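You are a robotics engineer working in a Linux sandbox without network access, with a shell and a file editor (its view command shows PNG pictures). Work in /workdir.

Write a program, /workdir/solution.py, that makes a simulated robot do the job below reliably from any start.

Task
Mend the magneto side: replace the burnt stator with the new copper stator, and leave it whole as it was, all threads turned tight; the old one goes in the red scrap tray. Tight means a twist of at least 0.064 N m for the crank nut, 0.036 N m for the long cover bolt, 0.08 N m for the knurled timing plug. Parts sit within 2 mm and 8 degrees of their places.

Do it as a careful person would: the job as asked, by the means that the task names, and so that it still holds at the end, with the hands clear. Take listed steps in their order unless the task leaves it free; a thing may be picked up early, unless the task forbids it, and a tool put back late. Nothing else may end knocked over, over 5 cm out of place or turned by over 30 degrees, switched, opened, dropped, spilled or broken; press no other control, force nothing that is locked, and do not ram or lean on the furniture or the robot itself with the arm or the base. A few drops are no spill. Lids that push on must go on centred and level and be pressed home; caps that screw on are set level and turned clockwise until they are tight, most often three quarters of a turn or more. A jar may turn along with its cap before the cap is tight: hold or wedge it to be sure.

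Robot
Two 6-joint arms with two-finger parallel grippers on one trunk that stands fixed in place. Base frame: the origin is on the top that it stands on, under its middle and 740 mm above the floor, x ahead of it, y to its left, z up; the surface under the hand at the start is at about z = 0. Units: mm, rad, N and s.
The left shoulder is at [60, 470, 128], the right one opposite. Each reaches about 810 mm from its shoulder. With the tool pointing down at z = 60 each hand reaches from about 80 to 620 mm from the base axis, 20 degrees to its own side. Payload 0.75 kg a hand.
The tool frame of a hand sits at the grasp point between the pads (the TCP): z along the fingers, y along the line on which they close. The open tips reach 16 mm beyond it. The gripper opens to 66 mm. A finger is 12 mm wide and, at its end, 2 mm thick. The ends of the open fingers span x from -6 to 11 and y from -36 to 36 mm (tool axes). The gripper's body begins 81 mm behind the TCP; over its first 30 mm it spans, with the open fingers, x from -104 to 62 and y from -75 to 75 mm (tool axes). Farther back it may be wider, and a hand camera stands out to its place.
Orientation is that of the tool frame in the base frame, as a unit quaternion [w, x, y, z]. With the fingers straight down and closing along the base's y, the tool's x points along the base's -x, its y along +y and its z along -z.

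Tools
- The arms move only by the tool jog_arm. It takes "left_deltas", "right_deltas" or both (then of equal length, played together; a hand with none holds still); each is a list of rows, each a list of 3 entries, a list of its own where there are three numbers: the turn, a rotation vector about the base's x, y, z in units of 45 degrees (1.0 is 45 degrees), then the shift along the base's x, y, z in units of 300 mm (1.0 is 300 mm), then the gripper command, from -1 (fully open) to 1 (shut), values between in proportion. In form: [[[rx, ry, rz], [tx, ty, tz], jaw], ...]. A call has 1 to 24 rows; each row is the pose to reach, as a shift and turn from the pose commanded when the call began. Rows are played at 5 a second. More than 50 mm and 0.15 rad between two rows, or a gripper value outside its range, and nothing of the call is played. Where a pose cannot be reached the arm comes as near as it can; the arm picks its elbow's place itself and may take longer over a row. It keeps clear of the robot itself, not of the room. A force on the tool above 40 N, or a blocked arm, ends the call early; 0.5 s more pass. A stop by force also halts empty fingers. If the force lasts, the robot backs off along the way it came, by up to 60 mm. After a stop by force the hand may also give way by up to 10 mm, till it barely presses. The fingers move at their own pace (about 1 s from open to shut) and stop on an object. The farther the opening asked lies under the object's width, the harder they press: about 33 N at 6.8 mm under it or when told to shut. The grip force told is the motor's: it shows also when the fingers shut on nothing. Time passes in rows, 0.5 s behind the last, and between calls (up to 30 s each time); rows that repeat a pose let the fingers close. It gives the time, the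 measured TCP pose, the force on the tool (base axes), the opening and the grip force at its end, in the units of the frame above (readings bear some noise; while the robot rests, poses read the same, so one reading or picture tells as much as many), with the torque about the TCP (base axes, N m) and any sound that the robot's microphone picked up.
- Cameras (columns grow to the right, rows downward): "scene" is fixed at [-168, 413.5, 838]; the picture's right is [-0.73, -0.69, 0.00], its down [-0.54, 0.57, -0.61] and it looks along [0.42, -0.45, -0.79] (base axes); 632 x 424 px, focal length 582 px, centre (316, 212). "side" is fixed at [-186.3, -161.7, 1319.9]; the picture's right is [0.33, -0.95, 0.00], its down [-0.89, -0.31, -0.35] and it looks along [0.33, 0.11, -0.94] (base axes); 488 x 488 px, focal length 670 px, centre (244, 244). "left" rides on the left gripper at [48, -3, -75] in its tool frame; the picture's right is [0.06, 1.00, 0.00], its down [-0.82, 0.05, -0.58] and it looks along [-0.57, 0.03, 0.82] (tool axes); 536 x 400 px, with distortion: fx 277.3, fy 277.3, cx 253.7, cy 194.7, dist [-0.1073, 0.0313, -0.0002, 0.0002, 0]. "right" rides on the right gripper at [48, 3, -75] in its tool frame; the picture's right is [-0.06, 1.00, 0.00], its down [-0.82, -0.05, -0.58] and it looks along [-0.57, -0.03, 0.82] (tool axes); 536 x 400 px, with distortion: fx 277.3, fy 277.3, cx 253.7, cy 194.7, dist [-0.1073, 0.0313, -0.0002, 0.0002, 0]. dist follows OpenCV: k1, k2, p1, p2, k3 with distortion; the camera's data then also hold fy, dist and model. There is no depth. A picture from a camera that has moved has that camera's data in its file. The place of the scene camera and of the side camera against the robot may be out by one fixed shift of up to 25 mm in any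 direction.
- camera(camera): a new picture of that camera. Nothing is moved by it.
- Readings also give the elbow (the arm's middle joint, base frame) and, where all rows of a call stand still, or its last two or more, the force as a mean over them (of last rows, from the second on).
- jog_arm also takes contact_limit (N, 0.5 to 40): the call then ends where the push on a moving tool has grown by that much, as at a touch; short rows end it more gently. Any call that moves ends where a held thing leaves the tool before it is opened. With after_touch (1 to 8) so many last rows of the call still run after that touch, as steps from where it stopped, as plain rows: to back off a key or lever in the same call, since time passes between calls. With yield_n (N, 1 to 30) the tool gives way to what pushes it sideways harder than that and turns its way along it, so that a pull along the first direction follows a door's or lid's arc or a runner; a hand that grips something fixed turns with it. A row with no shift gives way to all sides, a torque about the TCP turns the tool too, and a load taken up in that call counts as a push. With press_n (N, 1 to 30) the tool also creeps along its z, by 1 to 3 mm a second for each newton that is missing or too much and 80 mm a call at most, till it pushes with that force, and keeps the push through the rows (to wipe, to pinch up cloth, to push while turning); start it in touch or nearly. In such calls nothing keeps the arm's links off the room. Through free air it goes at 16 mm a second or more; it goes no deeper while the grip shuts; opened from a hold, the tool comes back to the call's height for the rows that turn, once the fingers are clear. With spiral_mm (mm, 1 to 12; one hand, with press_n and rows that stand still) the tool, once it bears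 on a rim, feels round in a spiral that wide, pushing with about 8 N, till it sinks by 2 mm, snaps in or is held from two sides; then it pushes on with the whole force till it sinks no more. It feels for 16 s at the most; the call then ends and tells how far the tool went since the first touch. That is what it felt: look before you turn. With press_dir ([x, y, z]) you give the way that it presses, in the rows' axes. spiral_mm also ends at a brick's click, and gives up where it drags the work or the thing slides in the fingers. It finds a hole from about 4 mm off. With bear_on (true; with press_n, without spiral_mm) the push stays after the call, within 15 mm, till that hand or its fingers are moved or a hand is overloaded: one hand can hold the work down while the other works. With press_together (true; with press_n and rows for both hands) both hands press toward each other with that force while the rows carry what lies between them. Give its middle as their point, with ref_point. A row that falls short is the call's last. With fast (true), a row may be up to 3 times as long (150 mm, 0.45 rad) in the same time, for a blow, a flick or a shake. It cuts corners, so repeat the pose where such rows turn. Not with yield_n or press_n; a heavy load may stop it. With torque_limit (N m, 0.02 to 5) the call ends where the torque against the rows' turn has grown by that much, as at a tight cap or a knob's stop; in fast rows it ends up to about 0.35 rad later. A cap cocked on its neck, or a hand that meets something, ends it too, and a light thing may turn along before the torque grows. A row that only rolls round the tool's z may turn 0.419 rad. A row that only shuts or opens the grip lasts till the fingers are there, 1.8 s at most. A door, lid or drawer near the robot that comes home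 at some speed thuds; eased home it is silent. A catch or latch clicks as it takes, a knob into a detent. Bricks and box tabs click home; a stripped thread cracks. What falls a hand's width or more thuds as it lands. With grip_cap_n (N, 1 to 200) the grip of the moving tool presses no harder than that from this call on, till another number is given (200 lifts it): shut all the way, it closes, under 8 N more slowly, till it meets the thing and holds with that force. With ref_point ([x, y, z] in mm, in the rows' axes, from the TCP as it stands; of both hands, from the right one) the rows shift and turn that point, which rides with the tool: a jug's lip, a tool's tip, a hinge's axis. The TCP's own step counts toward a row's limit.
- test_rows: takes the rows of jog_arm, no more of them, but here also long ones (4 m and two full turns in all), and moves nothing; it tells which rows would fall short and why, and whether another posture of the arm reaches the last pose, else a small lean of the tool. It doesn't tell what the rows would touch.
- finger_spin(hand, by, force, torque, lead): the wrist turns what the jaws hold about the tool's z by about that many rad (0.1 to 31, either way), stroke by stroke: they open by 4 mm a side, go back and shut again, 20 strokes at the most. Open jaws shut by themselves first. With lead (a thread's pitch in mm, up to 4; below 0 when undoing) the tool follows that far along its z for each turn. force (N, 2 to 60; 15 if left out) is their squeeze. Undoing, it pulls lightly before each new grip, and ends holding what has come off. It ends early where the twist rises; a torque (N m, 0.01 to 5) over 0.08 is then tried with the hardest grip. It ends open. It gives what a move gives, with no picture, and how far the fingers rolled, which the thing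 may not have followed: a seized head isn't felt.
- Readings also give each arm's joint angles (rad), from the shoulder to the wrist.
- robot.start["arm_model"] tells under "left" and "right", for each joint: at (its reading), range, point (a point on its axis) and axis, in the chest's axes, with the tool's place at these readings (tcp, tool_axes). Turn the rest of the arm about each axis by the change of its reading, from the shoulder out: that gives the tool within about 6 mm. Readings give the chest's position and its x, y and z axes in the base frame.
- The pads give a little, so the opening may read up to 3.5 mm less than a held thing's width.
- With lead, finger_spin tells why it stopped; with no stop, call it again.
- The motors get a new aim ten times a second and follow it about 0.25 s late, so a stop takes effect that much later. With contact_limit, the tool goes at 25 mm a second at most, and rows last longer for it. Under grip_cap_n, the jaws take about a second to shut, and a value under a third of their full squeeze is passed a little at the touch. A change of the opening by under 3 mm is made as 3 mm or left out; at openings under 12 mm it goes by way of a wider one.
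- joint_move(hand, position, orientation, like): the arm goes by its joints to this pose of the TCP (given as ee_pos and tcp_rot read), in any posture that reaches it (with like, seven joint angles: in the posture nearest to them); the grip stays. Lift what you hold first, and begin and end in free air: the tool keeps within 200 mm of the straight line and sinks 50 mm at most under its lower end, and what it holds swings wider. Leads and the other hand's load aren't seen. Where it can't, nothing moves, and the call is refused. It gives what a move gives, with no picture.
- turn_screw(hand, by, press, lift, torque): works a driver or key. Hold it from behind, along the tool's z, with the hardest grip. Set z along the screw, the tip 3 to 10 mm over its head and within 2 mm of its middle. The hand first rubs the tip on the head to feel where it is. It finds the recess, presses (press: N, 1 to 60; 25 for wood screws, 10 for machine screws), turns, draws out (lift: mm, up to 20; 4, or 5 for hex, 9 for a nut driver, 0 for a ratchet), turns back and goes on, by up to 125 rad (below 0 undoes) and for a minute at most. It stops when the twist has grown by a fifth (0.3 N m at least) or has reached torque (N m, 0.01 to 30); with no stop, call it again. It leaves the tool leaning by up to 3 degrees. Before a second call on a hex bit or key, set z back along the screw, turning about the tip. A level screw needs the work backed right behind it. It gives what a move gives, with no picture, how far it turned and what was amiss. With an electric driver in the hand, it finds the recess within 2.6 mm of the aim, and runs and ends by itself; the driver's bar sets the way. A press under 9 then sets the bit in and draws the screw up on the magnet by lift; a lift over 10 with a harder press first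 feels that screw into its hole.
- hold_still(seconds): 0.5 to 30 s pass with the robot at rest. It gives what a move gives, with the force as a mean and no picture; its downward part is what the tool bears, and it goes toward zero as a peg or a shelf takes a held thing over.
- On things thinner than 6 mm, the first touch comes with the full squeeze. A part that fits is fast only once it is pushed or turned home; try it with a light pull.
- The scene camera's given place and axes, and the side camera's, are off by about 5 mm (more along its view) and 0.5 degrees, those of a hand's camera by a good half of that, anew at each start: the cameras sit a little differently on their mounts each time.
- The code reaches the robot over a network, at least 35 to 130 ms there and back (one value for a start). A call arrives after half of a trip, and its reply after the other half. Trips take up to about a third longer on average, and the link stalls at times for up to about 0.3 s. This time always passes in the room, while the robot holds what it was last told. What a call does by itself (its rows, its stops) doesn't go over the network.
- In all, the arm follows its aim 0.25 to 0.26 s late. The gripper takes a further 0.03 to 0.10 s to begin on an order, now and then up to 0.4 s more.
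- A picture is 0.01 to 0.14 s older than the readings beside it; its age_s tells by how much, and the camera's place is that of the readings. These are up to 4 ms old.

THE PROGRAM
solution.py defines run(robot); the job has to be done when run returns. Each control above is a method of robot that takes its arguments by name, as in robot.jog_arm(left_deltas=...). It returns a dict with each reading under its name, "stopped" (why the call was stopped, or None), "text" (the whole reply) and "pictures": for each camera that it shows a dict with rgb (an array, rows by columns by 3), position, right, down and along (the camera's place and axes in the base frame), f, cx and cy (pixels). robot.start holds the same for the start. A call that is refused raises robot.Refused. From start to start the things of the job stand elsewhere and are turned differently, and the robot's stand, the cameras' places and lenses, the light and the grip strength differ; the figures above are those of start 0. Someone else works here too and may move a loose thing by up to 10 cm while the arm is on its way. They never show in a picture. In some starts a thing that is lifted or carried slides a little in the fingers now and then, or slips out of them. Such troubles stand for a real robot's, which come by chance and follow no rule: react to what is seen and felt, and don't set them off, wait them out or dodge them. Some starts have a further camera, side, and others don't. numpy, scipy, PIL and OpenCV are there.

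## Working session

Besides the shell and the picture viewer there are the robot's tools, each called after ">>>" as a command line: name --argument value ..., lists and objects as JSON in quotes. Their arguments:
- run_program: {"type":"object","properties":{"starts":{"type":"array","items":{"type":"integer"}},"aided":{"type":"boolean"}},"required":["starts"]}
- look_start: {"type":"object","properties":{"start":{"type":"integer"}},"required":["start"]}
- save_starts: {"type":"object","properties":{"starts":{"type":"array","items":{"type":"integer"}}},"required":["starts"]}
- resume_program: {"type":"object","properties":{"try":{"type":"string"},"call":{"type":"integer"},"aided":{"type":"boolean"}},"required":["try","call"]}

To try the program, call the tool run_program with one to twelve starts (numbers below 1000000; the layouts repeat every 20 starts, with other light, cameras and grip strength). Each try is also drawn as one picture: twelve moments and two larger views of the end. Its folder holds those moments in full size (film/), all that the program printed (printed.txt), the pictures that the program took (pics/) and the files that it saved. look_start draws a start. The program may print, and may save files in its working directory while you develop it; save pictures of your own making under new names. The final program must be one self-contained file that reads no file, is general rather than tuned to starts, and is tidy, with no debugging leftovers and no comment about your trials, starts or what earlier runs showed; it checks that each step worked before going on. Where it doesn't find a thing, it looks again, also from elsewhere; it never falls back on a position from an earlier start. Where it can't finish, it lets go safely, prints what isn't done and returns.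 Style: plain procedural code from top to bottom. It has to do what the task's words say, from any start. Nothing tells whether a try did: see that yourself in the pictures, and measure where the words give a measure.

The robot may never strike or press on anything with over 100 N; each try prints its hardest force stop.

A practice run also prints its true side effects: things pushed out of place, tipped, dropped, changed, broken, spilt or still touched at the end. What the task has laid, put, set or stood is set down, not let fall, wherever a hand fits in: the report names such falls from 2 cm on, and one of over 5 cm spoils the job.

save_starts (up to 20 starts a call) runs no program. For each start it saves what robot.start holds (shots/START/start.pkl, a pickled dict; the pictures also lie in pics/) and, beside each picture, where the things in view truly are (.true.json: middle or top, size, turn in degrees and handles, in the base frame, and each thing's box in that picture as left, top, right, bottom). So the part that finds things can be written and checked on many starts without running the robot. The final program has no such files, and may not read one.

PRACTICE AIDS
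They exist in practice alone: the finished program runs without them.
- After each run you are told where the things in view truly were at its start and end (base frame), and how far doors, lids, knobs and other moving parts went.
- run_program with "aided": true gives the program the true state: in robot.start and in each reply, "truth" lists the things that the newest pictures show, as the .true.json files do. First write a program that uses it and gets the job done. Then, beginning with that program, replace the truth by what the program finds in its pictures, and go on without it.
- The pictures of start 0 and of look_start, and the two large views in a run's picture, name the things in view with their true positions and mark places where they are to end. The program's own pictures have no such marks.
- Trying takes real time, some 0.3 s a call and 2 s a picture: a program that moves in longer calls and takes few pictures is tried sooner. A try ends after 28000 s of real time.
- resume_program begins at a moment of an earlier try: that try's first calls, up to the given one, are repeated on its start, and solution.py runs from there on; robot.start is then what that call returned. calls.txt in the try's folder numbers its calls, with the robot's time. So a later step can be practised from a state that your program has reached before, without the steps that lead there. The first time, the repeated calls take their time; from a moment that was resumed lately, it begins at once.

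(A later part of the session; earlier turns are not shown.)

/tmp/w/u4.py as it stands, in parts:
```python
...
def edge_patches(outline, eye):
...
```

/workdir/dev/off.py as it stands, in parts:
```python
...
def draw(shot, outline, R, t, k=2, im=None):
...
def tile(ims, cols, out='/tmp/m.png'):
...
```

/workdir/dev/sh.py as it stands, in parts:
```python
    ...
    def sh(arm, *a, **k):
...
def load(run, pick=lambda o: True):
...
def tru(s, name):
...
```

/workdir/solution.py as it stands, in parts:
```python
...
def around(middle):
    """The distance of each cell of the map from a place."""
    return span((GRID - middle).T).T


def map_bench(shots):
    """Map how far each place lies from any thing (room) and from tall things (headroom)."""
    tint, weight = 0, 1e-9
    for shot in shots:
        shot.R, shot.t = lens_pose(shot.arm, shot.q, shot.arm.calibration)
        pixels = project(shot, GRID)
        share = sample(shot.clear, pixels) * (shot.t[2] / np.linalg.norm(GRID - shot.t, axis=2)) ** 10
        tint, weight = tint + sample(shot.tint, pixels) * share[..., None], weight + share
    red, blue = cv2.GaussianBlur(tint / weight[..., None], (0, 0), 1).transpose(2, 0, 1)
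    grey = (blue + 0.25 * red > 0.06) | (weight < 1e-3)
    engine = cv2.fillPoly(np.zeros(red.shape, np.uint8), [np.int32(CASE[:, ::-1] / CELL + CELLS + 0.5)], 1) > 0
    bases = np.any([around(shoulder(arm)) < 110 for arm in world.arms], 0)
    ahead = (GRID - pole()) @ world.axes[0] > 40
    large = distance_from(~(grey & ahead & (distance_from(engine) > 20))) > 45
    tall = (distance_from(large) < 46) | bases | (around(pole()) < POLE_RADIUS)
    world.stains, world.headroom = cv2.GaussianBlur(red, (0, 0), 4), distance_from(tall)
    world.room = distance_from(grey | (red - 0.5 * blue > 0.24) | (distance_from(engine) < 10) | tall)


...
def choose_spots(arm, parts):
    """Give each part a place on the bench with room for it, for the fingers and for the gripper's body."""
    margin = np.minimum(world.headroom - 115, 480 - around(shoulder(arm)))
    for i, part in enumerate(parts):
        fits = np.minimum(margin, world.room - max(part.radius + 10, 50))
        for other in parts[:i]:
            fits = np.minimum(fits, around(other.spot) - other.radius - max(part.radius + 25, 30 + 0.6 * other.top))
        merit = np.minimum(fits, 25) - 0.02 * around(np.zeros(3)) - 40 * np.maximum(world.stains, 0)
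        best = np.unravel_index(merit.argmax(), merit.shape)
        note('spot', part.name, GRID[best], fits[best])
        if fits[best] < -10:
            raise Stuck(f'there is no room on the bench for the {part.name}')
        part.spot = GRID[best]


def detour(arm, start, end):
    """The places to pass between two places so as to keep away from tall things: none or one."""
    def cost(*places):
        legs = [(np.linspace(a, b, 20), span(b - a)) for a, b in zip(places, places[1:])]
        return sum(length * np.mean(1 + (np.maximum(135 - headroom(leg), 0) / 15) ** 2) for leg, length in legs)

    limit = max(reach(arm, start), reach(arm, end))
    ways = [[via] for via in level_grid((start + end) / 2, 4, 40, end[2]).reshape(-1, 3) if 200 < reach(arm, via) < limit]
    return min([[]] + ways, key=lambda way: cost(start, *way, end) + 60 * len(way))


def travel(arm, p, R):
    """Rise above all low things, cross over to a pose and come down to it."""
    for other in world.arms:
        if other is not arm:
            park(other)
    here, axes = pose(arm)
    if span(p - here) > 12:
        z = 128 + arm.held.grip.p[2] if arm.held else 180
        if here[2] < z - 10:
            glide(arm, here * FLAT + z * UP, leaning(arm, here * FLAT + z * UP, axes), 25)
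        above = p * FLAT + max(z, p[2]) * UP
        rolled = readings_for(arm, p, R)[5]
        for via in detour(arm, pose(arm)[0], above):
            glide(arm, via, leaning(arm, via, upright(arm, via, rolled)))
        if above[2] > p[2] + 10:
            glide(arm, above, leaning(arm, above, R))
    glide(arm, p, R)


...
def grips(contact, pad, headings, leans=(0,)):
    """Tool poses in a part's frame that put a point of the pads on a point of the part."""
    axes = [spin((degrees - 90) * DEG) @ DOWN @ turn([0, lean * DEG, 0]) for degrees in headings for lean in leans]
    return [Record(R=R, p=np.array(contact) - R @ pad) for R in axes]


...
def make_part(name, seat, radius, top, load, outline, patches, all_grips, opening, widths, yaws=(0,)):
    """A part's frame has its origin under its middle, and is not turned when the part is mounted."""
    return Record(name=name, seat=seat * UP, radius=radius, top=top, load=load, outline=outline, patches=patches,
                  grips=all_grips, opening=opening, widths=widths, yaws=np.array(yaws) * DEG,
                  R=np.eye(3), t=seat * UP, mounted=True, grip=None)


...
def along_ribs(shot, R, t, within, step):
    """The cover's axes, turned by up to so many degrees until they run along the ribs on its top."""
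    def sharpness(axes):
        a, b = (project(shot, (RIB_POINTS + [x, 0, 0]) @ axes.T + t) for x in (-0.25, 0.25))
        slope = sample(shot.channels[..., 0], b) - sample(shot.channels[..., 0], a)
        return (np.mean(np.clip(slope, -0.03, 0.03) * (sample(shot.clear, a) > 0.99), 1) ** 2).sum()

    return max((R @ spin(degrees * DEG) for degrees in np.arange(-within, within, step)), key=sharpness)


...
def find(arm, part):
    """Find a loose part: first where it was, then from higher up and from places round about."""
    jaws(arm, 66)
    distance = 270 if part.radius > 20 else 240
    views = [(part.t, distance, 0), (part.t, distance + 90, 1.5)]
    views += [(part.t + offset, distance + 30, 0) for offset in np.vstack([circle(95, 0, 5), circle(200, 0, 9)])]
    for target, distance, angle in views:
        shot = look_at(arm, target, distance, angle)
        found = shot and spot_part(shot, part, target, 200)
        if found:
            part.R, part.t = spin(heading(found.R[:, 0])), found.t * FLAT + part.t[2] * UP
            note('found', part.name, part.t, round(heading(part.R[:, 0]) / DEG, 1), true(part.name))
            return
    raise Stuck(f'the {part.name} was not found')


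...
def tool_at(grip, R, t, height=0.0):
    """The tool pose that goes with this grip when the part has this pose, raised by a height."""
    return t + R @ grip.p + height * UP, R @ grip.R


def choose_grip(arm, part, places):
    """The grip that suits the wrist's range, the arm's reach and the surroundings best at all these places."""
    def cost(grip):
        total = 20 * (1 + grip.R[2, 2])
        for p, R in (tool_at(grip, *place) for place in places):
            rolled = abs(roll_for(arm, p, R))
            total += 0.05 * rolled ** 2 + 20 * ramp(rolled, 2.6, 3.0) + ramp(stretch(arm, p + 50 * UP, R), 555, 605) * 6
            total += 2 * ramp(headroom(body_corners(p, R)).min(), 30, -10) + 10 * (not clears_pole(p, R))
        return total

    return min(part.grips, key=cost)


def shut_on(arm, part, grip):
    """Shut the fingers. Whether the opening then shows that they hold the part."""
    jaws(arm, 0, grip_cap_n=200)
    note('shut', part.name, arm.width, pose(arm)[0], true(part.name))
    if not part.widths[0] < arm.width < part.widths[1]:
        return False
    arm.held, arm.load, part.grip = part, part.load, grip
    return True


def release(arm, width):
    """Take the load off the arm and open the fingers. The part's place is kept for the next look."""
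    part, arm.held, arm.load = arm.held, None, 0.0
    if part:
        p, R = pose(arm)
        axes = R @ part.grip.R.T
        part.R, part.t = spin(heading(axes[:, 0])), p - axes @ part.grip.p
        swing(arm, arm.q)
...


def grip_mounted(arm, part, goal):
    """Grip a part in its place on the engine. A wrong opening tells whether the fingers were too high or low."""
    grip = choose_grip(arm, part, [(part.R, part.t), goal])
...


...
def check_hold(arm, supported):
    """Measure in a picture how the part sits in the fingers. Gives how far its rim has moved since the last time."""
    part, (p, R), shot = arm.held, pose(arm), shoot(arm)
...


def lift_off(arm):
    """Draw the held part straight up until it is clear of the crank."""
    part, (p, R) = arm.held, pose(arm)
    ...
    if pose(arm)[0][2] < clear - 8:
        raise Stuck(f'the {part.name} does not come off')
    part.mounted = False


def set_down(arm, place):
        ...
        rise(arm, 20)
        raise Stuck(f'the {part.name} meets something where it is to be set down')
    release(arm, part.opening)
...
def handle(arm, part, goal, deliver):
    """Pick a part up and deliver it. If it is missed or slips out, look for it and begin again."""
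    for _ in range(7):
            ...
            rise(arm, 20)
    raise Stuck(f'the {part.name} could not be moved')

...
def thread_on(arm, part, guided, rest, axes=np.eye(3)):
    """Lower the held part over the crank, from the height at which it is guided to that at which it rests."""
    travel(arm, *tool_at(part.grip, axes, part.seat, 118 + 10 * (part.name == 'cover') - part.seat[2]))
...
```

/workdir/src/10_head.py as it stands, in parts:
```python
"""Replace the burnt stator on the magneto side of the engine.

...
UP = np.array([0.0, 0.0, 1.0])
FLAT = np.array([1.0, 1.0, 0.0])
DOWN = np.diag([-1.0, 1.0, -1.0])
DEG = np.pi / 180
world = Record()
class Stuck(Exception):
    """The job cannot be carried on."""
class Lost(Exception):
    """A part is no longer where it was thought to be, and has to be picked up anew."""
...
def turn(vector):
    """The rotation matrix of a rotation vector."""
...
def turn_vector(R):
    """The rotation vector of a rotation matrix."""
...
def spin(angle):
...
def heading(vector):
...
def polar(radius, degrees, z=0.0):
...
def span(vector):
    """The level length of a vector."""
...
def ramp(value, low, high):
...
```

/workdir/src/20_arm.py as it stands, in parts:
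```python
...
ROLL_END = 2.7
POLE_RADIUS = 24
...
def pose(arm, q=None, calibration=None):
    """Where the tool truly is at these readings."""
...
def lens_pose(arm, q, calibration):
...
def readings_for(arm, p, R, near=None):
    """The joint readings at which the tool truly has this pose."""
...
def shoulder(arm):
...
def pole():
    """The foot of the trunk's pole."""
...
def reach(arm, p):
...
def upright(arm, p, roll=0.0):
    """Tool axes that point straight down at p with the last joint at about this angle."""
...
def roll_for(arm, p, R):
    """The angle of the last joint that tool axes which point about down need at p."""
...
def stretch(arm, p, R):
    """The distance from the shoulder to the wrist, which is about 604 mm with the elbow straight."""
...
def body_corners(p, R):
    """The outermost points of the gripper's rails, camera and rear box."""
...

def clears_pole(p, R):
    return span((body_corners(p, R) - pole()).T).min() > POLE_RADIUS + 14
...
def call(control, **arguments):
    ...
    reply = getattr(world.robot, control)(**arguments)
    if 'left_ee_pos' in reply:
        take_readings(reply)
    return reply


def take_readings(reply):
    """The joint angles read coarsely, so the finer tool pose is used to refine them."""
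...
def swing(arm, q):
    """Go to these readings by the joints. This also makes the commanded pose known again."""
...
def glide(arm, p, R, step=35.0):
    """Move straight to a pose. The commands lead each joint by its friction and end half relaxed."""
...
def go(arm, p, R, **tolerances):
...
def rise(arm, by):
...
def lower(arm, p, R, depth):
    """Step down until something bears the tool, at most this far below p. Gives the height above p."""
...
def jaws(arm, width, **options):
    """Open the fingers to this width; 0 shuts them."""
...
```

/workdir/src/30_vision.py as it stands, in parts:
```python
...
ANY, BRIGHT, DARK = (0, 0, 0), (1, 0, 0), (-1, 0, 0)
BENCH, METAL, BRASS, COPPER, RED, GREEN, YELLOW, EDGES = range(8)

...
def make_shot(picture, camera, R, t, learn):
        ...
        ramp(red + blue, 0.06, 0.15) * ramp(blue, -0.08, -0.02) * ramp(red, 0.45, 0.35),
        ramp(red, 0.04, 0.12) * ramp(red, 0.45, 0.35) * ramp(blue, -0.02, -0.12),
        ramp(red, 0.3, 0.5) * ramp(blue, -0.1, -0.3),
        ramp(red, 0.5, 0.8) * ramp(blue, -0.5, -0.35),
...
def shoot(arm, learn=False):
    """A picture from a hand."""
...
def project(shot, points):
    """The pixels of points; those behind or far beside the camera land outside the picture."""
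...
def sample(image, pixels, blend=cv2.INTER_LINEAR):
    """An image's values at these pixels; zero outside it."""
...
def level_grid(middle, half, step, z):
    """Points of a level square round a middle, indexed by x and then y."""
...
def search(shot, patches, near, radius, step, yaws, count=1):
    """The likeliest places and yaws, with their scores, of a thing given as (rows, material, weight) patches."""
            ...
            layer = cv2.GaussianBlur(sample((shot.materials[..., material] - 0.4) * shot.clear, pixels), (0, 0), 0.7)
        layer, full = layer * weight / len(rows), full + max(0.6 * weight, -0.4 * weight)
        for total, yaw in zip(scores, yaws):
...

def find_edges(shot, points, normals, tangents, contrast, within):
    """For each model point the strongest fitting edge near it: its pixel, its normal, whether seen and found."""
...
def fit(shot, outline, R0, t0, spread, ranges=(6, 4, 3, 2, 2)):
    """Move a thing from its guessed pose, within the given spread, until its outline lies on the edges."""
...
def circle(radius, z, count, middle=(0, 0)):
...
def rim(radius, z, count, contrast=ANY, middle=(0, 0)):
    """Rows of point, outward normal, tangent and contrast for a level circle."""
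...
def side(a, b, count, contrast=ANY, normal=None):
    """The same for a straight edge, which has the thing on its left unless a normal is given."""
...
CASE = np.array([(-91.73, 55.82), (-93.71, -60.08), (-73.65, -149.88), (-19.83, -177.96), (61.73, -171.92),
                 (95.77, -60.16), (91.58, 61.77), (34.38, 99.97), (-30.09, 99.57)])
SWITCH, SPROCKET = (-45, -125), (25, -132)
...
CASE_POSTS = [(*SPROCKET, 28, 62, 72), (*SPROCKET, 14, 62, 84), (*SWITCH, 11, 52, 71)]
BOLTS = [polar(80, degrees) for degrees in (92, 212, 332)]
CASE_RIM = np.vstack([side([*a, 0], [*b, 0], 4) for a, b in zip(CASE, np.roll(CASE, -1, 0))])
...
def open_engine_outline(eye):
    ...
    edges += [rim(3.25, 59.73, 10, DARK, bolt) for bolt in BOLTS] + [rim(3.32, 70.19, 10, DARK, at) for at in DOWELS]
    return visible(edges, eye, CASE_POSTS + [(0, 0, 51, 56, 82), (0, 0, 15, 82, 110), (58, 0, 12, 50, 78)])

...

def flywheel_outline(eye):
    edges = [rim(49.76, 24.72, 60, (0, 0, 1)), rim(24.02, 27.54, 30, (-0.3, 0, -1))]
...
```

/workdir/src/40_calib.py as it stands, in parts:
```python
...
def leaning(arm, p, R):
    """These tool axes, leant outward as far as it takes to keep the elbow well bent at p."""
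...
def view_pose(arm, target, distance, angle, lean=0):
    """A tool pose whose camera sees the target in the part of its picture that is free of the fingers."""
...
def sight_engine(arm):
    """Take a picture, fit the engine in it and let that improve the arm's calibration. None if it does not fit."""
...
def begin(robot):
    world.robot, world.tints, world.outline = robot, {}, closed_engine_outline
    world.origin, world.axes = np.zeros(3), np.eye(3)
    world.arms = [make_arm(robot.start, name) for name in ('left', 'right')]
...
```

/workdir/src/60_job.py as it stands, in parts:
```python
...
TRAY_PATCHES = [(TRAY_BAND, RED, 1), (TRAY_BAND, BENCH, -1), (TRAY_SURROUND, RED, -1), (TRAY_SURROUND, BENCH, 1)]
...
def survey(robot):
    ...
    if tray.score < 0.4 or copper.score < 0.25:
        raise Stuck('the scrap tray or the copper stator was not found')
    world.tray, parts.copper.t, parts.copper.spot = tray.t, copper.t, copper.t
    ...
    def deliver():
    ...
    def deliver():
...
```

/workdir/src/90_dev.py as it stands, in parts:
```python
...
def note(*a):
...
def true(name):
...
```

```bash
cd /workdir; cp -r src /tmp/src_034; python - <<'EOF'
p='src/20_arm.py'; s=open(p).read()
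s=s.replace('''    if 'left_ee_pos' in reply:
        take_readings(reply)
''','''    if 'left_ee_pos' in reply:
        take_readings(reply)
    world.snapped |= 'snap' in reply['text']
''')
s=s.replace('''def clears_pole(p, R):''','''def finger_corners(p, R, opening):
    """Points on the outer edges of the fingers, which widen toward their roots."""
    return np.array([[x, way * (opening / 2 + 2 + 0.435 * up), 16 - up] for way in (-1, 1) for up in (0, 20, 40, 60, 80)
                     for x in (-2 - 0.35 * up, 8 + 0.2 * up)]) @ R.T + p


def clears_pole(p, R):''')
open(p,'w').write(s)

p='src/30_vision.py'; s=open(p).read()
s=s.replace("full + max(0.6 * weight, -0.4 * weight)","full + (weight if material == EDGES else max(0.6 * weight, -0.4 * weight))")
s=s.replace("        layer, full = layer * weight / len(rows), full + (weight","        layer = layer * weight / len(rows)\n        full += (weight").replace("full += (weight if material == EDGES else max(0.6 * weight, -0.4 * weight))","full += weight if material == EDGES else max(0.6 * weight, -0.4 * weight)")
s=s.replace('''        ramp(red, 0.04, 0.12) * ramp(red, 0.45, 0.35) * ramp(blue, -0.02, -0.12),
''','').replace("BENCH, METAL, BRASS, COPPER, RED, GREEN, YELLOW, EDGES = range(8)","BENCH, METAL, COPPER, RED, GREEN, YELLOW, EDGES = range(7)")
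s=s.replace('''def find_edges(''','''def edge_patches(outline, eye):
    """An outline as patches to search for, one for each height."""
    rows = np.hstack(outline(eye)[:2])
    levels = np.round(rows[:, 2] / 4)
    return [(rows[levels == level], EDGES, np.mean(levels == level)) for level in np.unique(levels)]


def find_edges(''')
open(p,'w').write(s)

p='src/40_calib.py'; s=open(p).read()
s=s.replace("    world.robot, world.tints, world.outline = robot, {}, closed_engine_outline\n","    world.robot, world.tints, world.outline, world.snapped = robot, {}, closed_engine_outline, False\n")
open(p,'w').write(s)
EOF
cat > src/45_bench.py <<'EOF'
# ---------------------------------------------------------------- the bench, and ways across it

CELL, CELLS = 5, 150
GRID = level_grid(np.zeros(2), CELLS, CELL, 0)
CRANK = np.zeros(3)
WORK_AREA = (GRID[..., 0] < 410) & (np.abs(GRID[..., 1] + 40) < 620)
ENGINE_AREA = cv2.fillPoly(np.zeros(GRID.shape[:2], np.uint8), [np.int32(CASE[:, ::-1] / CELL + CELLS + 0.5)], 1) > 0


def distance_from(mask):
    return cv2.distanceTransform((~mask).astype(np.uint8), cv2.DIST_L2, 5) * CELL


def around(middle):
    """The distance of each cell of the map from a place."""
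    return span((GRID - middle).T).T


def off_way(point, end):
    """How far a point lies beside the straight way from the crank to an end. Either may be the whole map."""
    share = np.clip((point * end * FLAT).sum(-1) / ((end * end * FLAT).sum(-1) + 1), 0, 1)
    return span((point - share[..., None] * end).T).T


def on_map(values, points):
    return sample(values, points[..., 1::-1] / CELL + CELLS)


def map_bench(shots):
    """Map how far each place lies from any thing (room) and from tall things (headroom)."""
    tint, weight = 0, 1e-9
    for shot in shots:
        shot.R, shot.t = lens_pose(shot.arm, shot.q, shot.arm.calibration)
        pixels = project(shot, GRID)
        share = sample(shot.clear, pixels) * (shot.t[2] / np.linalg.norm(GRID - shot.t, axis=2)) ** 10
        tint, weight = tint + sample(shot.tint, pixels) * share[..., None], weight + share
    red, blue = cv2.GaussianBlur(tint / weight[..., None], (0, 0), 1).transpose(2, 0, 1)
    grey = (blue + 0.25 * red > 0.06) & (red < 0.45) | (weight < 1e-3)
    world.from_engine = distance_from(ENGINE_AREA)
    bases = np.any([around(shoulder(arm)) < 110 for arm in world.arms], 0)
    ahead = (GRID - pole()) @ world.axes[0] > 40
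    large = distance_from(~(grey & ahead & (world.from_engine > 20))) > 45
    tall = (distance_from(large) < 46) | bases | (around(pole()) < POLE_RADIUS) | ~WORK_AREA
    world.stains, world.headroom = cv2.GaussianBlur(red, (0, 0), 4), distance_from(tall)
    world.room = distance_from(grey | (red - 0.5 * blue > 0.24) | (world.from_engine < 10) | tall)


def crowding(p, R, part):
    """How much the hand is hemmed in at this pose by things other than the part: 0 when it is well clear."""
    points = np.vstack([finger_corners(p, R, part.opening), body_corners(p - 30 * UP, R)])
    posts = [(*other.t[:2], other.radius, 0, other.t[2] + other.top) for other in vars(world.parts).values()
             if other is not part and other.placed]
    gaps = np.maximum(on_map(world.room, points), points[:, 2] - 55)
    for x, y, radius, _, top in posts + CASE_POSTS + OPEN_POSTS:
        gaps = np.minimum(gaps, np.maximum(span((points - [x, y, 0]).T) - radius, points[:, 2] - top))
    return ramp(gaps, 6, -6).sum() / 2 + 4 * ramp(on_map(world.headroom, points).min(), 30, 0)


def choose_spots(arm, parts, ways):
    """Give each part a place near the engine, with room for the hand and away from where the others pass."""
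    margin = np.minimum(world.headroom - 105, 480 - around(shoulder(arm)))
    over_tray = ramp(off_way(world.tray, GRID), 130, 80)
    for i, part in enumerate(parts):
        fits = np.minimum(margin, world.room - max(part.radius + 10, 40))
        merit = -0.03 * around(CRANK) - 10 * over_tray - 20 * np.maximum(world.stains, 0)
        for other in parts[:i]:
            fits = np.minimum(fits, around(other.spot) - other.radius - max(part.radius + 25, 50))
        for end in ways + [other.spot for other in parts[:i]]:
            merit -= 0.2 * part.top * ramp(off_way(GRID, end), part.radius + 60, part.radius)
        merit += np.minimum(fits, 15) + 2 * np.minimum(fits, 0)
        best = np.unravel_index(merit.argmax(), merit.shape)
        note('spot', part.name, GRID[best], fits[best])
        if fits[best] < -10:
            raise Stuck(f'there is no room on the bench for the {part.name}')
        part.spot = GRID[best]


def detour(arm, start, end):
    """The places to pass between two places so as to keep away from tall things: none or one."""
    def cost(*places):
        legs = [(on_map(world.headroom, np.linspace(a, b, 20)), span(b - a)) for a, b in zip(places, places[1:])]
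        return sum(length * np.mean(1 + (np.maximum(125 - gaps, 0) / 15) ** 2) for gaps, length in legs)

    limit = max(reach(arm, start), reach(arm, end))
    vias = level_grid((start + end) / 2, 4, 40, end[2]).reshape(-1, 3)
    ways = [[]] + [[via] for via in vias if 200 < reach(arm, via) < limit]
    return min(ways, key=lambda way: cost(start, *way, end) + 60 * len(way))


def travel(arm, p, R):
    """Rise above all low things, cross over to a pose and come down to it."""
    for other in world.arms:
        if other is not arm:
            park(other)
    here, axes = pose(arm)
    if span(p - here) > 12:
        z = 118 + arm.held.overhang + arm.held.grip.p[2] if arm.held else 180
        if here[2] < z - 3:
            glide(arm, here * FLAT + z * UP, leaning(arm, here * FLAT + z * UP, axes), 25)
        above = p * FLAT + max(z, p[2]) * UP
        rolled = readings_for(arm, p, R)[5]
        for via in detour(arm, pose(arm)[0], above):
            glide(arm, via, leaning(arm, via, upright(arm, via, rolled)))
        if above[2] > p[2] + 10:
            glide(arm, above, leaning(arm, above, R))
    glide(arm, p, R)


def park(arm):
    if not arm.parked:
        p = shoulder(arm) + polar(240, 0, 320) @ world.axes
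        here, axes = pose(arm)
        if here[2] < 170:
            glide(arm, here * FLAT + 180 * UP, leaning(arm, here * FLAT + 180 * UP, axes), 25)
        for via in detour(arm, pose(arm)[0], p) + [p]:
            glide(arm, via, leaning(arm, via, upright(arm, via)), 45)
        arm.parked = True


def look_at(arm, target, distance, angle, retreat):
    """A picture of a place from above. Where the hand has no room, it is taken from nearer to the retreat."""
    for share in np.linspace(0, 1, 9):
        for more in (0, 0.6, -0.6, 1.2, -1.2, 1.8, -1.8):
            aim = target + (retreat - target) * share
            p, R = view_pose(arm, aim, distance, np.clip(angle + more, -ROLL_END, ROLL_END))
            fits = on_map(world.headroom, body_corners(p, R)).min() > 10 and clears_pole(p, R)
            if fits and reach(arm, p) > 190 and stretch(arm, p, R) < 590:
                travel(arm, p, R)
                return shoot(arm)
    return shoot(arm)


EOF
cat > src/50_parts.py <<'EOF'
# ---------------------------------------------------------------- the parts

def grips(contact, pad, headings, leans=(0,)):
    """Tool poses in a part's frame that put a point of the pads on a point of the part."""
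    axes = [spin((degrees - 90) * DEG) @ DOWN @ turn([0, lean * DEG, 0]) for degrees in headings for lean in leans]
    return [Record(R=R, p=np.array(contact) - R @ pad) for R in axes]


def make_part(name, seat, radius, top, load, outline, yaws, all_grips, opening, widths, overhang=0):
    """A part's frame has its origin under its middle, and is not turned when the part is mounted."""
    return Record(name=name, seat=seat * UP, radius=radius, top=top, load=load, outline=outline,
                  yaws=np.array(yaws) * DEG, grips=all_grips, opening=opening, widths=widths, overhang=overhang,
                  R=np.eye(3), t=seat * UP, mounted=True, placed=False, grip=None)


def make_parts():
    any_way, sixths = range(0, 360, 15), range(30, 360, 60)
    stator_grips = [grip for lug in (60, 180, 300)
                    for grip in grips(polar(2.7, lug, 9), (3, 0, 11.5), (lug, lug + 180), (-10, -5, 0, 5, 10))]
    stator = (58.5, 40, 15, 1, stator_outline, range(0, 120, 5), stator_grips, 66, (53, 60))
    parts = Record(
        cover=make_part('cover', 60, 90, 79, 4, cover_outline, [0], grips(75 * UP, (0, 0, 10), any_way), 46, (26, 31.5), 10),
        nut=make_part('nut', 97, 11, 11, 0, nut_outline, range(0, 60, 10), grips(7 * UP, (0, 0, 11.5), sixths), 32, (15, 19.5)),
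        washer=make_part('washer', 94, 13, 3, 0, washer_outline, [0], grips(1.5 * UP, (0, 0, 15), any_way), 36, (20.5, 25)),
        flywheel=make_part('flywheel', 56, 50, 38, 3, flywheel_outline, range(0, 360, 10),
                           grips(33 * UP, (3, 0, 12), sixths), 44, (26.5, 31)),
        burnt=make_part('burnt stator', *stator), copper=make_part('copper stator', *stator))
    parts.copper.mounted = False
    return parts


def poles(degrees):
    """Points on the windings of these poles of a stator."""
    return np.array([polar(radius, bearing, 13) for radius in (27, 32) for bearing in degrees])


COPPER_PATCHES = [(poles((30, 150, 210, 270, 330)), COPPER, 6), (poles((90,)), COPPER, -1),
                  (circle(8, 0, 6), BENCH, 1), (circle(48, 6, 12), BENCH, 1)]
RAISED_HEADS = [(np.vstack([rim(5.19, 73, 12, ANY, bolt) for bolt in BOLTS]), EDGES, 1)]
RIB_POINTS = np.array([[[way * x, y * np.sqrt(59 ** 2 - x ** 2), 56.5] for y in np.linspace(-1, 1, 41)]
                       for way in (-1, 1) for x in np.r_[31:40:0.25, 45:54:0.25]])


def along_ribs(shot, R, t, within, step):
    """The cover's axes, turned by up to so many degrees until they run along the ribs on its top."""
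    def sharpness(axes):
        a, b = (project(shot, (RIB_POINTS + [x, 0, 0]) @ axes.T + t) for x in (-0.25, 0.25))
        slope = sample(shot.channels[..., 0], b) - sample(shot.channels[..., 0], a)
        return (np.mean(np.clip(slope, -0.03, 0.03) * (sample(shot.clear, a) > 0.99), 1) ** 2).sum()

    return max((R @ spin(degrees * DEG) for degrees in np.arange(-within, within, step)), key=sharpness)


def coppery(shot, R, t):
    """How much a stator at this pose looks like the new one, which has copper on all poles but a white one."""
    copper, white = (sample(shot.materials[..., COPPER], project(shot, points @ R.T + t)).mean()
                     for points, _, _ in COPPER_PATCHES[:2])
    return copper - white / 2


def fit_part(shot, part, R, t, spread, ranges=(6, 4, 3, 2, 2)):
    """The part's pose near a guess, and whether the picture bears it out."""
    found = fit(shot, part.outline, R, t, spread, ranges)
    if part.name == 'cover':
        found.R = along_ribs(shot, turn(np.cross(R[:, 2], found.R[:, 2])) @ R, found.t, 4, 0.1)
    found.whole = found.count / len(part.outline((shot.t - t) @ R)[0])
    found.good = found.share > (0.6 if part.radius > 20 else 0.75) and found.whole > 0.35
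    return found


def examine(shot, part, guess):
    """Fit a part where the search has put it, and settle which way round it lies."""
    spread, R = [5, 5, 2, 1e-3, 1e-3, 0.15], guess.R
    found = fit(shot, part.outline, R, guess.t, spread)
    if part.name == 'cover':
        ribs = heading(along_ribs(shot, R, found.t, 90, 1)[:, 0])
        R = search(shot, RAISED_HEADS, found.t, 3, 1, [ribs, ribs + np.pi])[0].R
    found = fit_part(shot, part, R, guess.t, spread) if 'stator' not in part.name else max(
        (fit_part(shot, part, spin(yaw) @ R, guess.t, spread) for yaw in (0, 60 * DEG)), key=lambda each: each.count)
    if 'stator' in part.name:
        found.R = max((found.R @ spin(third * 120 * DEG) for third in range(3)), key=lambda R: coppery(shot, R, found.t))
        found.good &= (coppery(shot, found.R, found.t) > 0.4) == (part.name == 'copper stator')
    return found


def resting_places(part, near):
    """Where a loose part may lie: the middle and radius of each level area."""
    places = [(near * FLAT, 260), (world.tray + 4 * UP, 50)]
    if span(near) < 260:
        places += [(part.seat, 3), (np.array([0, -40, 51]), 140)]
        if part.radius < 20:
            places += [(81 * UP, 50), (part.seat + 7 * UP, 3)]
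    if part.radius < 20 and world.parts.cover.placed:
        places.append((world.parts.cover.t + 55 * UP, 65))
    return places


def spot_part(shot, part, places):
    """The part lying level in one of these places, or None."""
    candidates = []
    for middle, radius in places:
        patches = edge_patches(part.outline, shot.t - middle * UP - shot.t * FLAT * (radius > 60) - middle * FLAT * (radius <= 60))
        for guess in search(shot, patches, middle, radius, 1.25 if part.radius < 20 else 2, part.yaws, 3):
            on_post = min(span(guess.t - [*post, 0]) for post in (SPROCKET, SWITCH)) < 12
            supported = middle[2] != 51 or on_map(world.from_engine, guess.t) < 1
            if guess.score > 0.3 and supported and not on_post:
                found = examine(shot, part, guess)
                note(' guess', part.name, round(guess.score, 2), found.t, round(heading(found.R[:, 0]) / DEG, 1), round(found.share, 2), round(found.whole, 2), found.good, round(coppery(shot, found.R, found.t), 2))
                if found.good and found.whole > 0.55:
                    candidates.append(found)
    return max(candidates, key=lambda found: found.count, default=None)


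def find(arm, part):
    """Look for a loose part: first where it was last, then from other sides and from places round about."""
    jaws(arm, 66)
    last, distance = part.t * FLAT, 270 if part.radius > 20 else 240
    views = [(last, distance, 0), (last, distance + 60, 1.8), (last, distance + 60, -1.8)]
    views += [(last + offset, distance + 60, 0) for offset in circle(170, 0, 6)]
    for target, distance, angle in views:
        shot = look_at(arm, target, distance + 50 * (span(target) < 130), angle, part.spot)
        found = spot_part(shot, part, resting_places(part, target))
        if found:
            part.R, part.t = spin(heading(found.R[:, 0])), found.t
            note('found', part.name, part.t, round(heading(part.R[:, 0]) / DEG, 1), true(part.name))
            return True
    return False


def lies_at(arm, part, R, t):
    """Whether a picture from where the hand stands shows the part at this pose."""
    found = fit_part(shoot(arm), part, R, t, [2, 2, 2, 0.02, 0.02, 0.05])
    note(' lies', part.name, found.t - t, turn_vector(found.R @ R.T) / DEG, round(found.share, 2), round(found.whole, 2), true(part.name))
    return found.good and np.linalg.norm(found.t - t) < 3 and np.linalg.norm(turn_vector(found.R @ R.T)) < 6 * DEG


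# ---------------------------------------------------------------- picking up and setting down

def tool_at(grip, R, t, height=0.0):
    """The tool pose that goes with this grip when the part has this pose, raised by a height."""
    return t + R @ grip.p + height * UP, R @ grip.R


def choose_grip(arm, part, places):
    """The grip that suits the wrist's range, the arm's reach and the surroundings best at all these places."""
    def cost(grip):
        total = 20 * (1 + grip.R[2, 2])
        for p, R in (tool_at(grip, *place) for place in places):
            rolled = abs(roll_for(arm, p, R))
            total += 0.05 * rolled ** 2 + 20 * ramp(rolled, 2.6, 3.0) + ramp(stretch(arm, p + 50 * UP, R), 555, 605) * 6
            total += crowding(p, R, part) + 10 * (not clears_pole(p, R))
        return total

    return min(part.grips, key=cost)


def shut_on(arm, part, grip):
    """Shut the fingers. Whether the opening then shows that they hold the part."""
    jaws(arm, 0, grip_cap_n=200)
    note('shut', part.name, arm.width, pose(arm)[0], true(part.name))
    if not part.widths[0] < arm.width < part.widths[1]:
        return False
    arm.held, arm.load, part.grip, part.placed = part, part.load, grip, False
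    return True


def release(arm, width):
    """Take the load off the arm and open the fingers. The part's place is kept for the next look."""
    part, arm.held, arm.load = arm.held, None, 0.0
    if part:
        p, R = pose(arm)
        axes = R @ part.grip.R.T
        part.R, part.t = spin(heading(axes[:, 0])), p - axes @ part.grip.p
        swing(arm, arm.q)
    jaws(arm, width)


def grip_mounted(arm, part, goal):
    """Grip a part in its place on the engine. A wrong opening tells whether the fingers were too high or low."""
    part.R, part.t, height = np.eye(3), part.seat, 0.0
    grip = choose_grip(arm, part, [(part.R, part.t), goal])
    for attempt in range(5):
        if attempt % 2 == 0:
            jaws(arm, 66)
            travel(arm, *tool_at(grip, part.R, part.t, 45))
            sight_engine(arm)
        jaws(arm, part.opening)
        go(arm, *tool_at(grip, part.R, part.t, 15), within=1.0, height_within=2.0)
        go(arm, *tool_at(grip, part.R, part.t, height), height_within=0.7)
        if shut_on(arm, part, grip):
            return
        height += 0.9 if arm.width > part.widths[1] else -0.9
        jaws(arm, part.opening)
    rise(arm, 40)
    part.mounted = False


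def grip_loose(arm, part, goal):
    """Grip a part that has been found, looking again on the way down in case it has been moved."""
    grip = choose_grip(arm, part, [(part.R, part.t), goal])
    travel(arm, *tool_at(grip, part.R, part.t, 50))
    for height in (50, 15):
        found = fit_part(shoot(arm), part, part.R, part.t, [3, 3, 1, 1e-3, 1e-3, 0.05], (8, 5, 3, 2, 2))
        note(' again', found.t - part.t, round(heading(found.R[:, 0]) / DEG, 1), round(found.share, 2), round(found.whole, 2))
        if not found.good:
            rise(arm, 55 - height)
            return
        part.R, part.t = spin(heading(found.R[:, 0])), found.t
        if height > 15:
            jaws(arm, part.opening)
            go(arm, *tool_at(grip, part.R, part.t, 15), within=1.0, height_within=2.0)
    if part.name == 'washer' and span(part.t) > 5:
        go(arm, *tool_at(grip, part.R, part.t, 3), height_within=1.5)
        note(' touch', lower(arm, *tool_at(grip, part.R, part.t), 4))
    else:
        go(arm, *tool_at(grip, part.R, part.t), height_within=0.8)
    if not shut_on(arm, part, grip):
        jaws(arm, part.opening)
        rise(arm, 40)


def check_hold(arm, supported):
    """Measure in a picture how the part sits in the fingers. Gives how far its rim has moved since the last time."""
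    part, (p, R), shot = arm.held, pose(arm), shoot(arm)
    shot.R, shot.t = R.T @ shot.R, (shot.t - p) @ R
    axes, middle = part.grip.R.T, -part.grip.p @ part.grip.R
    tilt = 1e-3 if supported or part.radius < 20 else 0.04
    spread = [2, 1.5, 0.2 if supported else 1.5, tilt / 4, tilt, 1e-3 if part.name in ('cover', 'washer') else 0.04]
    found = fit_part(shot, part, axes, middle, spread, (8, 6, 4, 3, 2, 2))
    change = np.linalg.norm(found.t - middle) + part.radius * np.linalg.norm(turn_vector(found.R @ axes.T))
    note(' hold', part.name, found.t - middle, turn_vector(found.R @ axes.T) / DEG, round(found.share, 2), round(found.whole, 2), true(part.name))
    if found.share < 0.5:
        return np.inf
    part.grip = Record(R=found.R.T, p=-found.t @ found.R)
    return change


def lift_off(arm):
    """Draw the held part straight up until it is clear of the crank."""
    part, (p, R) = arm.held, pose(arm)
    clear = 118 + part.overhang + part.grip.p[2]
    for z in (p[2] + 12, p[2] + 30, clear, clear):
        if pose(arm)[0][2] < clear - 3:
            glide(arm, p * FLAT + min(z, clear) * UP, R, 12)
    note('lifted', part.name, pose(arm)[0], true(part.name))
    if pose(arm)[0][2] < clear - 8:
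        raise Stuck(f'the {part.name} does not come off')
    part.mounted = False


def set_down(arm, place):
    """Lower the held part until the bench bears it, and let go."""
    part = arm.held
    travel(arm, *tool_at(part.grip, np.eye(3), place, 14))
    height = lower(arm, *tool_at(part.grip, np.eye(3), place), 14)
    note('down', part.name, round(height, 1), true(part.name))
    if height > 12:
        rise(arm, 20)
        raise Stuck(f'the {part.name} meets something where it is to be set down')
    release(arm, part.opening)
    part.placed = True
    rise(arm, 30)


def handle(arm, part, goal, deliver):
    """Pick a part up and deliver it. If it is missed or slips out, look for it and begin again."""
    unseen = 0
    for _ in range(9):
        try:
            if not arm.held and part.mounted:
                grip_mounted(arm, part, goal)
            elif not arm.held and find(arm, part):
                grip_loose(arm, part, goal)
                if arm.held:
                    check_hold(arm, True)
            elif not arm.held:
                unseen += 1
                part.mounted = span(part.t) < 30
                if unseen > 1:
                    raise Stuck(f'the {part.name} was not found')
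            if arm.held:
                if span(part.t) < 20:
                    lift_off(arm)
                return deliver()
        except Lost as trouble:
            note('LOST', trouble, pose(arm)[0], true(part.name))
            release(arm, 66)
            part.mounted = False
            rise(arm, 20)
    raise Stuck(f'the {part.name} could not be moved')


def put_aside(arm, part):
    handle(arm, part, (np.eye(3), part.spot), lambda: set_down(arm, part.spot))


def thread_on(arm, part, guided, rest, axes=np.eye(3)):
    """Lower the held part over the crank, from the height at which it is guided to that at which it rests."""
    travel(arm, *tool_at(part.grip, axes, part.seat, 118 + part.overhang - part.seat[2]))
    for attempt, offset in enumerate([np.zeros(3)] * 2 + list(circle(1.2, 0, 4))):
        if part.radius > 20 and check_hold(arm, False) > 9:
            break
        turned = spin((0, 0, 3, -3, 6, -6)[attempt] * DEG * (part.name == 'flywheel')) @ axes
        if guided < 30 or attempt == 0:
            go(arm, *tool_at(part.grip, turned, part.seat + offset, guided + 8), within=1.2, height_within=3.0)
        go(arm, *tool_at(part.grip, turned, part.seat + offset, guided), within=0.6, height_within=2.0)
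        note(' over', part.name, pose(arm)[0], true(part.name))
        height = lower(arm, *tool_at(part.grip, turned, part.seat + offset, rest), 1 if part.name == 'washer' else 10)
        note(' rests', part.name, round(height, 1), pose(arm)[0], true(part.name))
        if height < 3:
            return
        glide(arm, *tool_at(part.grip, axes, part.seat, guided + 8), 12)
    lift_off(arm)
    set_down(arm, part.spot)
    raise Lost(f'the {part.name} does not go into its place as it is held')


EOF
python - <<'EOF'
p='/workdir/src/30_vision.py'; s=open(p).read()
s=s.replace("BOLTS = [polar","OPEN_POSTS = [(0, 0, 51, 56, 82), (0, 0, 15, 82, 110), (58, 0, 12, 50, 78)]\nBOLTS = [polar")
s=s.replace("CASE_POSTS + [(0, 0, 51, 56, 82), (0, 0, 15, 82, 110), (58, 0, 12, 50, 78)])","CASE_POSTS + OPEN_POSTS)")
open(p,'w').write(s)
p='/workdir/src/50_parts.py'; s=open(p).read()
s=s.replace("        patches = edge_patches(part.outline, shot.t - middle * UP - shot.t * FLAT * (radius > 60) - middle * FLAT * (radius <= 60))\n","        patches = edge_patches(part.outline, (shot.t - middle) * UP)\n")
open(p,'w').write(s)
EOF
```

```text
(no output)
```

```bash
cd /workdir; cat > /tmp/w/u7.py <<'EOF'
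exec(open('/workdir/dev/sh.py').read())
def square(half,z): 
    return np.vstack([side(spin(a*DEG)@[half,-0.7*half,z],spin(a*DEG)@[half,0.7*half,z],8) for a in range(0,360,90)])
ims=[]
for r in ('034_start16','034_start2','034_start3'):
  S=load(r, lambda o:o['caller'] in ('deliver','survey'))
  for s in S:
    w=tru(s,'red scrap')
    if w is None or sample(s.clear,project(s,circle(60,0,16)+w[0])).mean()<0.2: continue
    if s.held:
        p,R=s.tool; mid=p-R@s.grip[0].T@s.grip[1]
        cv2.fillConvexPoly(s.clear,np.int32(project(s,circle(44,12,16)+mid)),0)
    out=[]
    for P in (TRAY_PATCHES,[(square(50,8),RED,1),(square(50,8),BENCH,-1),(square(72,20),RED,-1),(square(72,20),BENCH,1),(square(62,22),EDGES,1)]):
        g=search(s,P,w[0]*FLAT+[21,-33,0],130,2,np.arange(0,90,5)*DEG)[0]; out.append('%.2f %s'%(g.score,(g.t-w[0])[:2]))
    print(r,s.call,s.caller,*out)
    if s.held: ims.append(draw(s,lambda e:np.hsplit(square(62,22),4),g.R,g.t,1)[:,:,:])
tile(ims,3)
EOF
timeout 550 python /tmp/w/u7.py
```

```text
034_start16 20 survey 0.87 [ 7. -7.] 0.84 [ 1. -5.]
034_start16 22 survey 0.79 [ 9. -5.] 0.75 [ 9. -5.]
034_start16 42 survey 0.65 [ 3. 23.] 0.61 [-1.  1.]
034_start16 417 deliver 0.35 [35.  1.] 0.27 [11. -1.]
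034_start16 421 deliver 0.45 [ 5. -5.] 0.43 [ 1. -1.]
034_start2 20 survey 0.99 [5. 3.] 0.98 [ 3. -1.]
034_start2 22 survey 0.90 [7. 3.] 0.93 [5. 1.]
034_start2 26 survey 0.34 [11.  3.] 0.28 [11.  7.]
034_start2 42 survey 0.72 [ 5. 19.] 0.71 [-3.  1.]
034_start2 412 deliver 0.31 [29.  7.] 0.23 [ 5. -1.]
034_start2 416 deliver 0.41 [15.  1.] 0.43 [-1. -1.]
034_start3 20 survey 0.87 [-7. -1.] 0.90 [-7. -1.]
034_start3 22 survey 0.83 [-1.  7.] 0.77 [-7.  3.]
034_start3 26 survey 0.35 [-3.  9.] 0.33 [-3.  9.]
034_start3 42 survey 0.64 [-3.  1.] 0.65 [-1. -1.]
```

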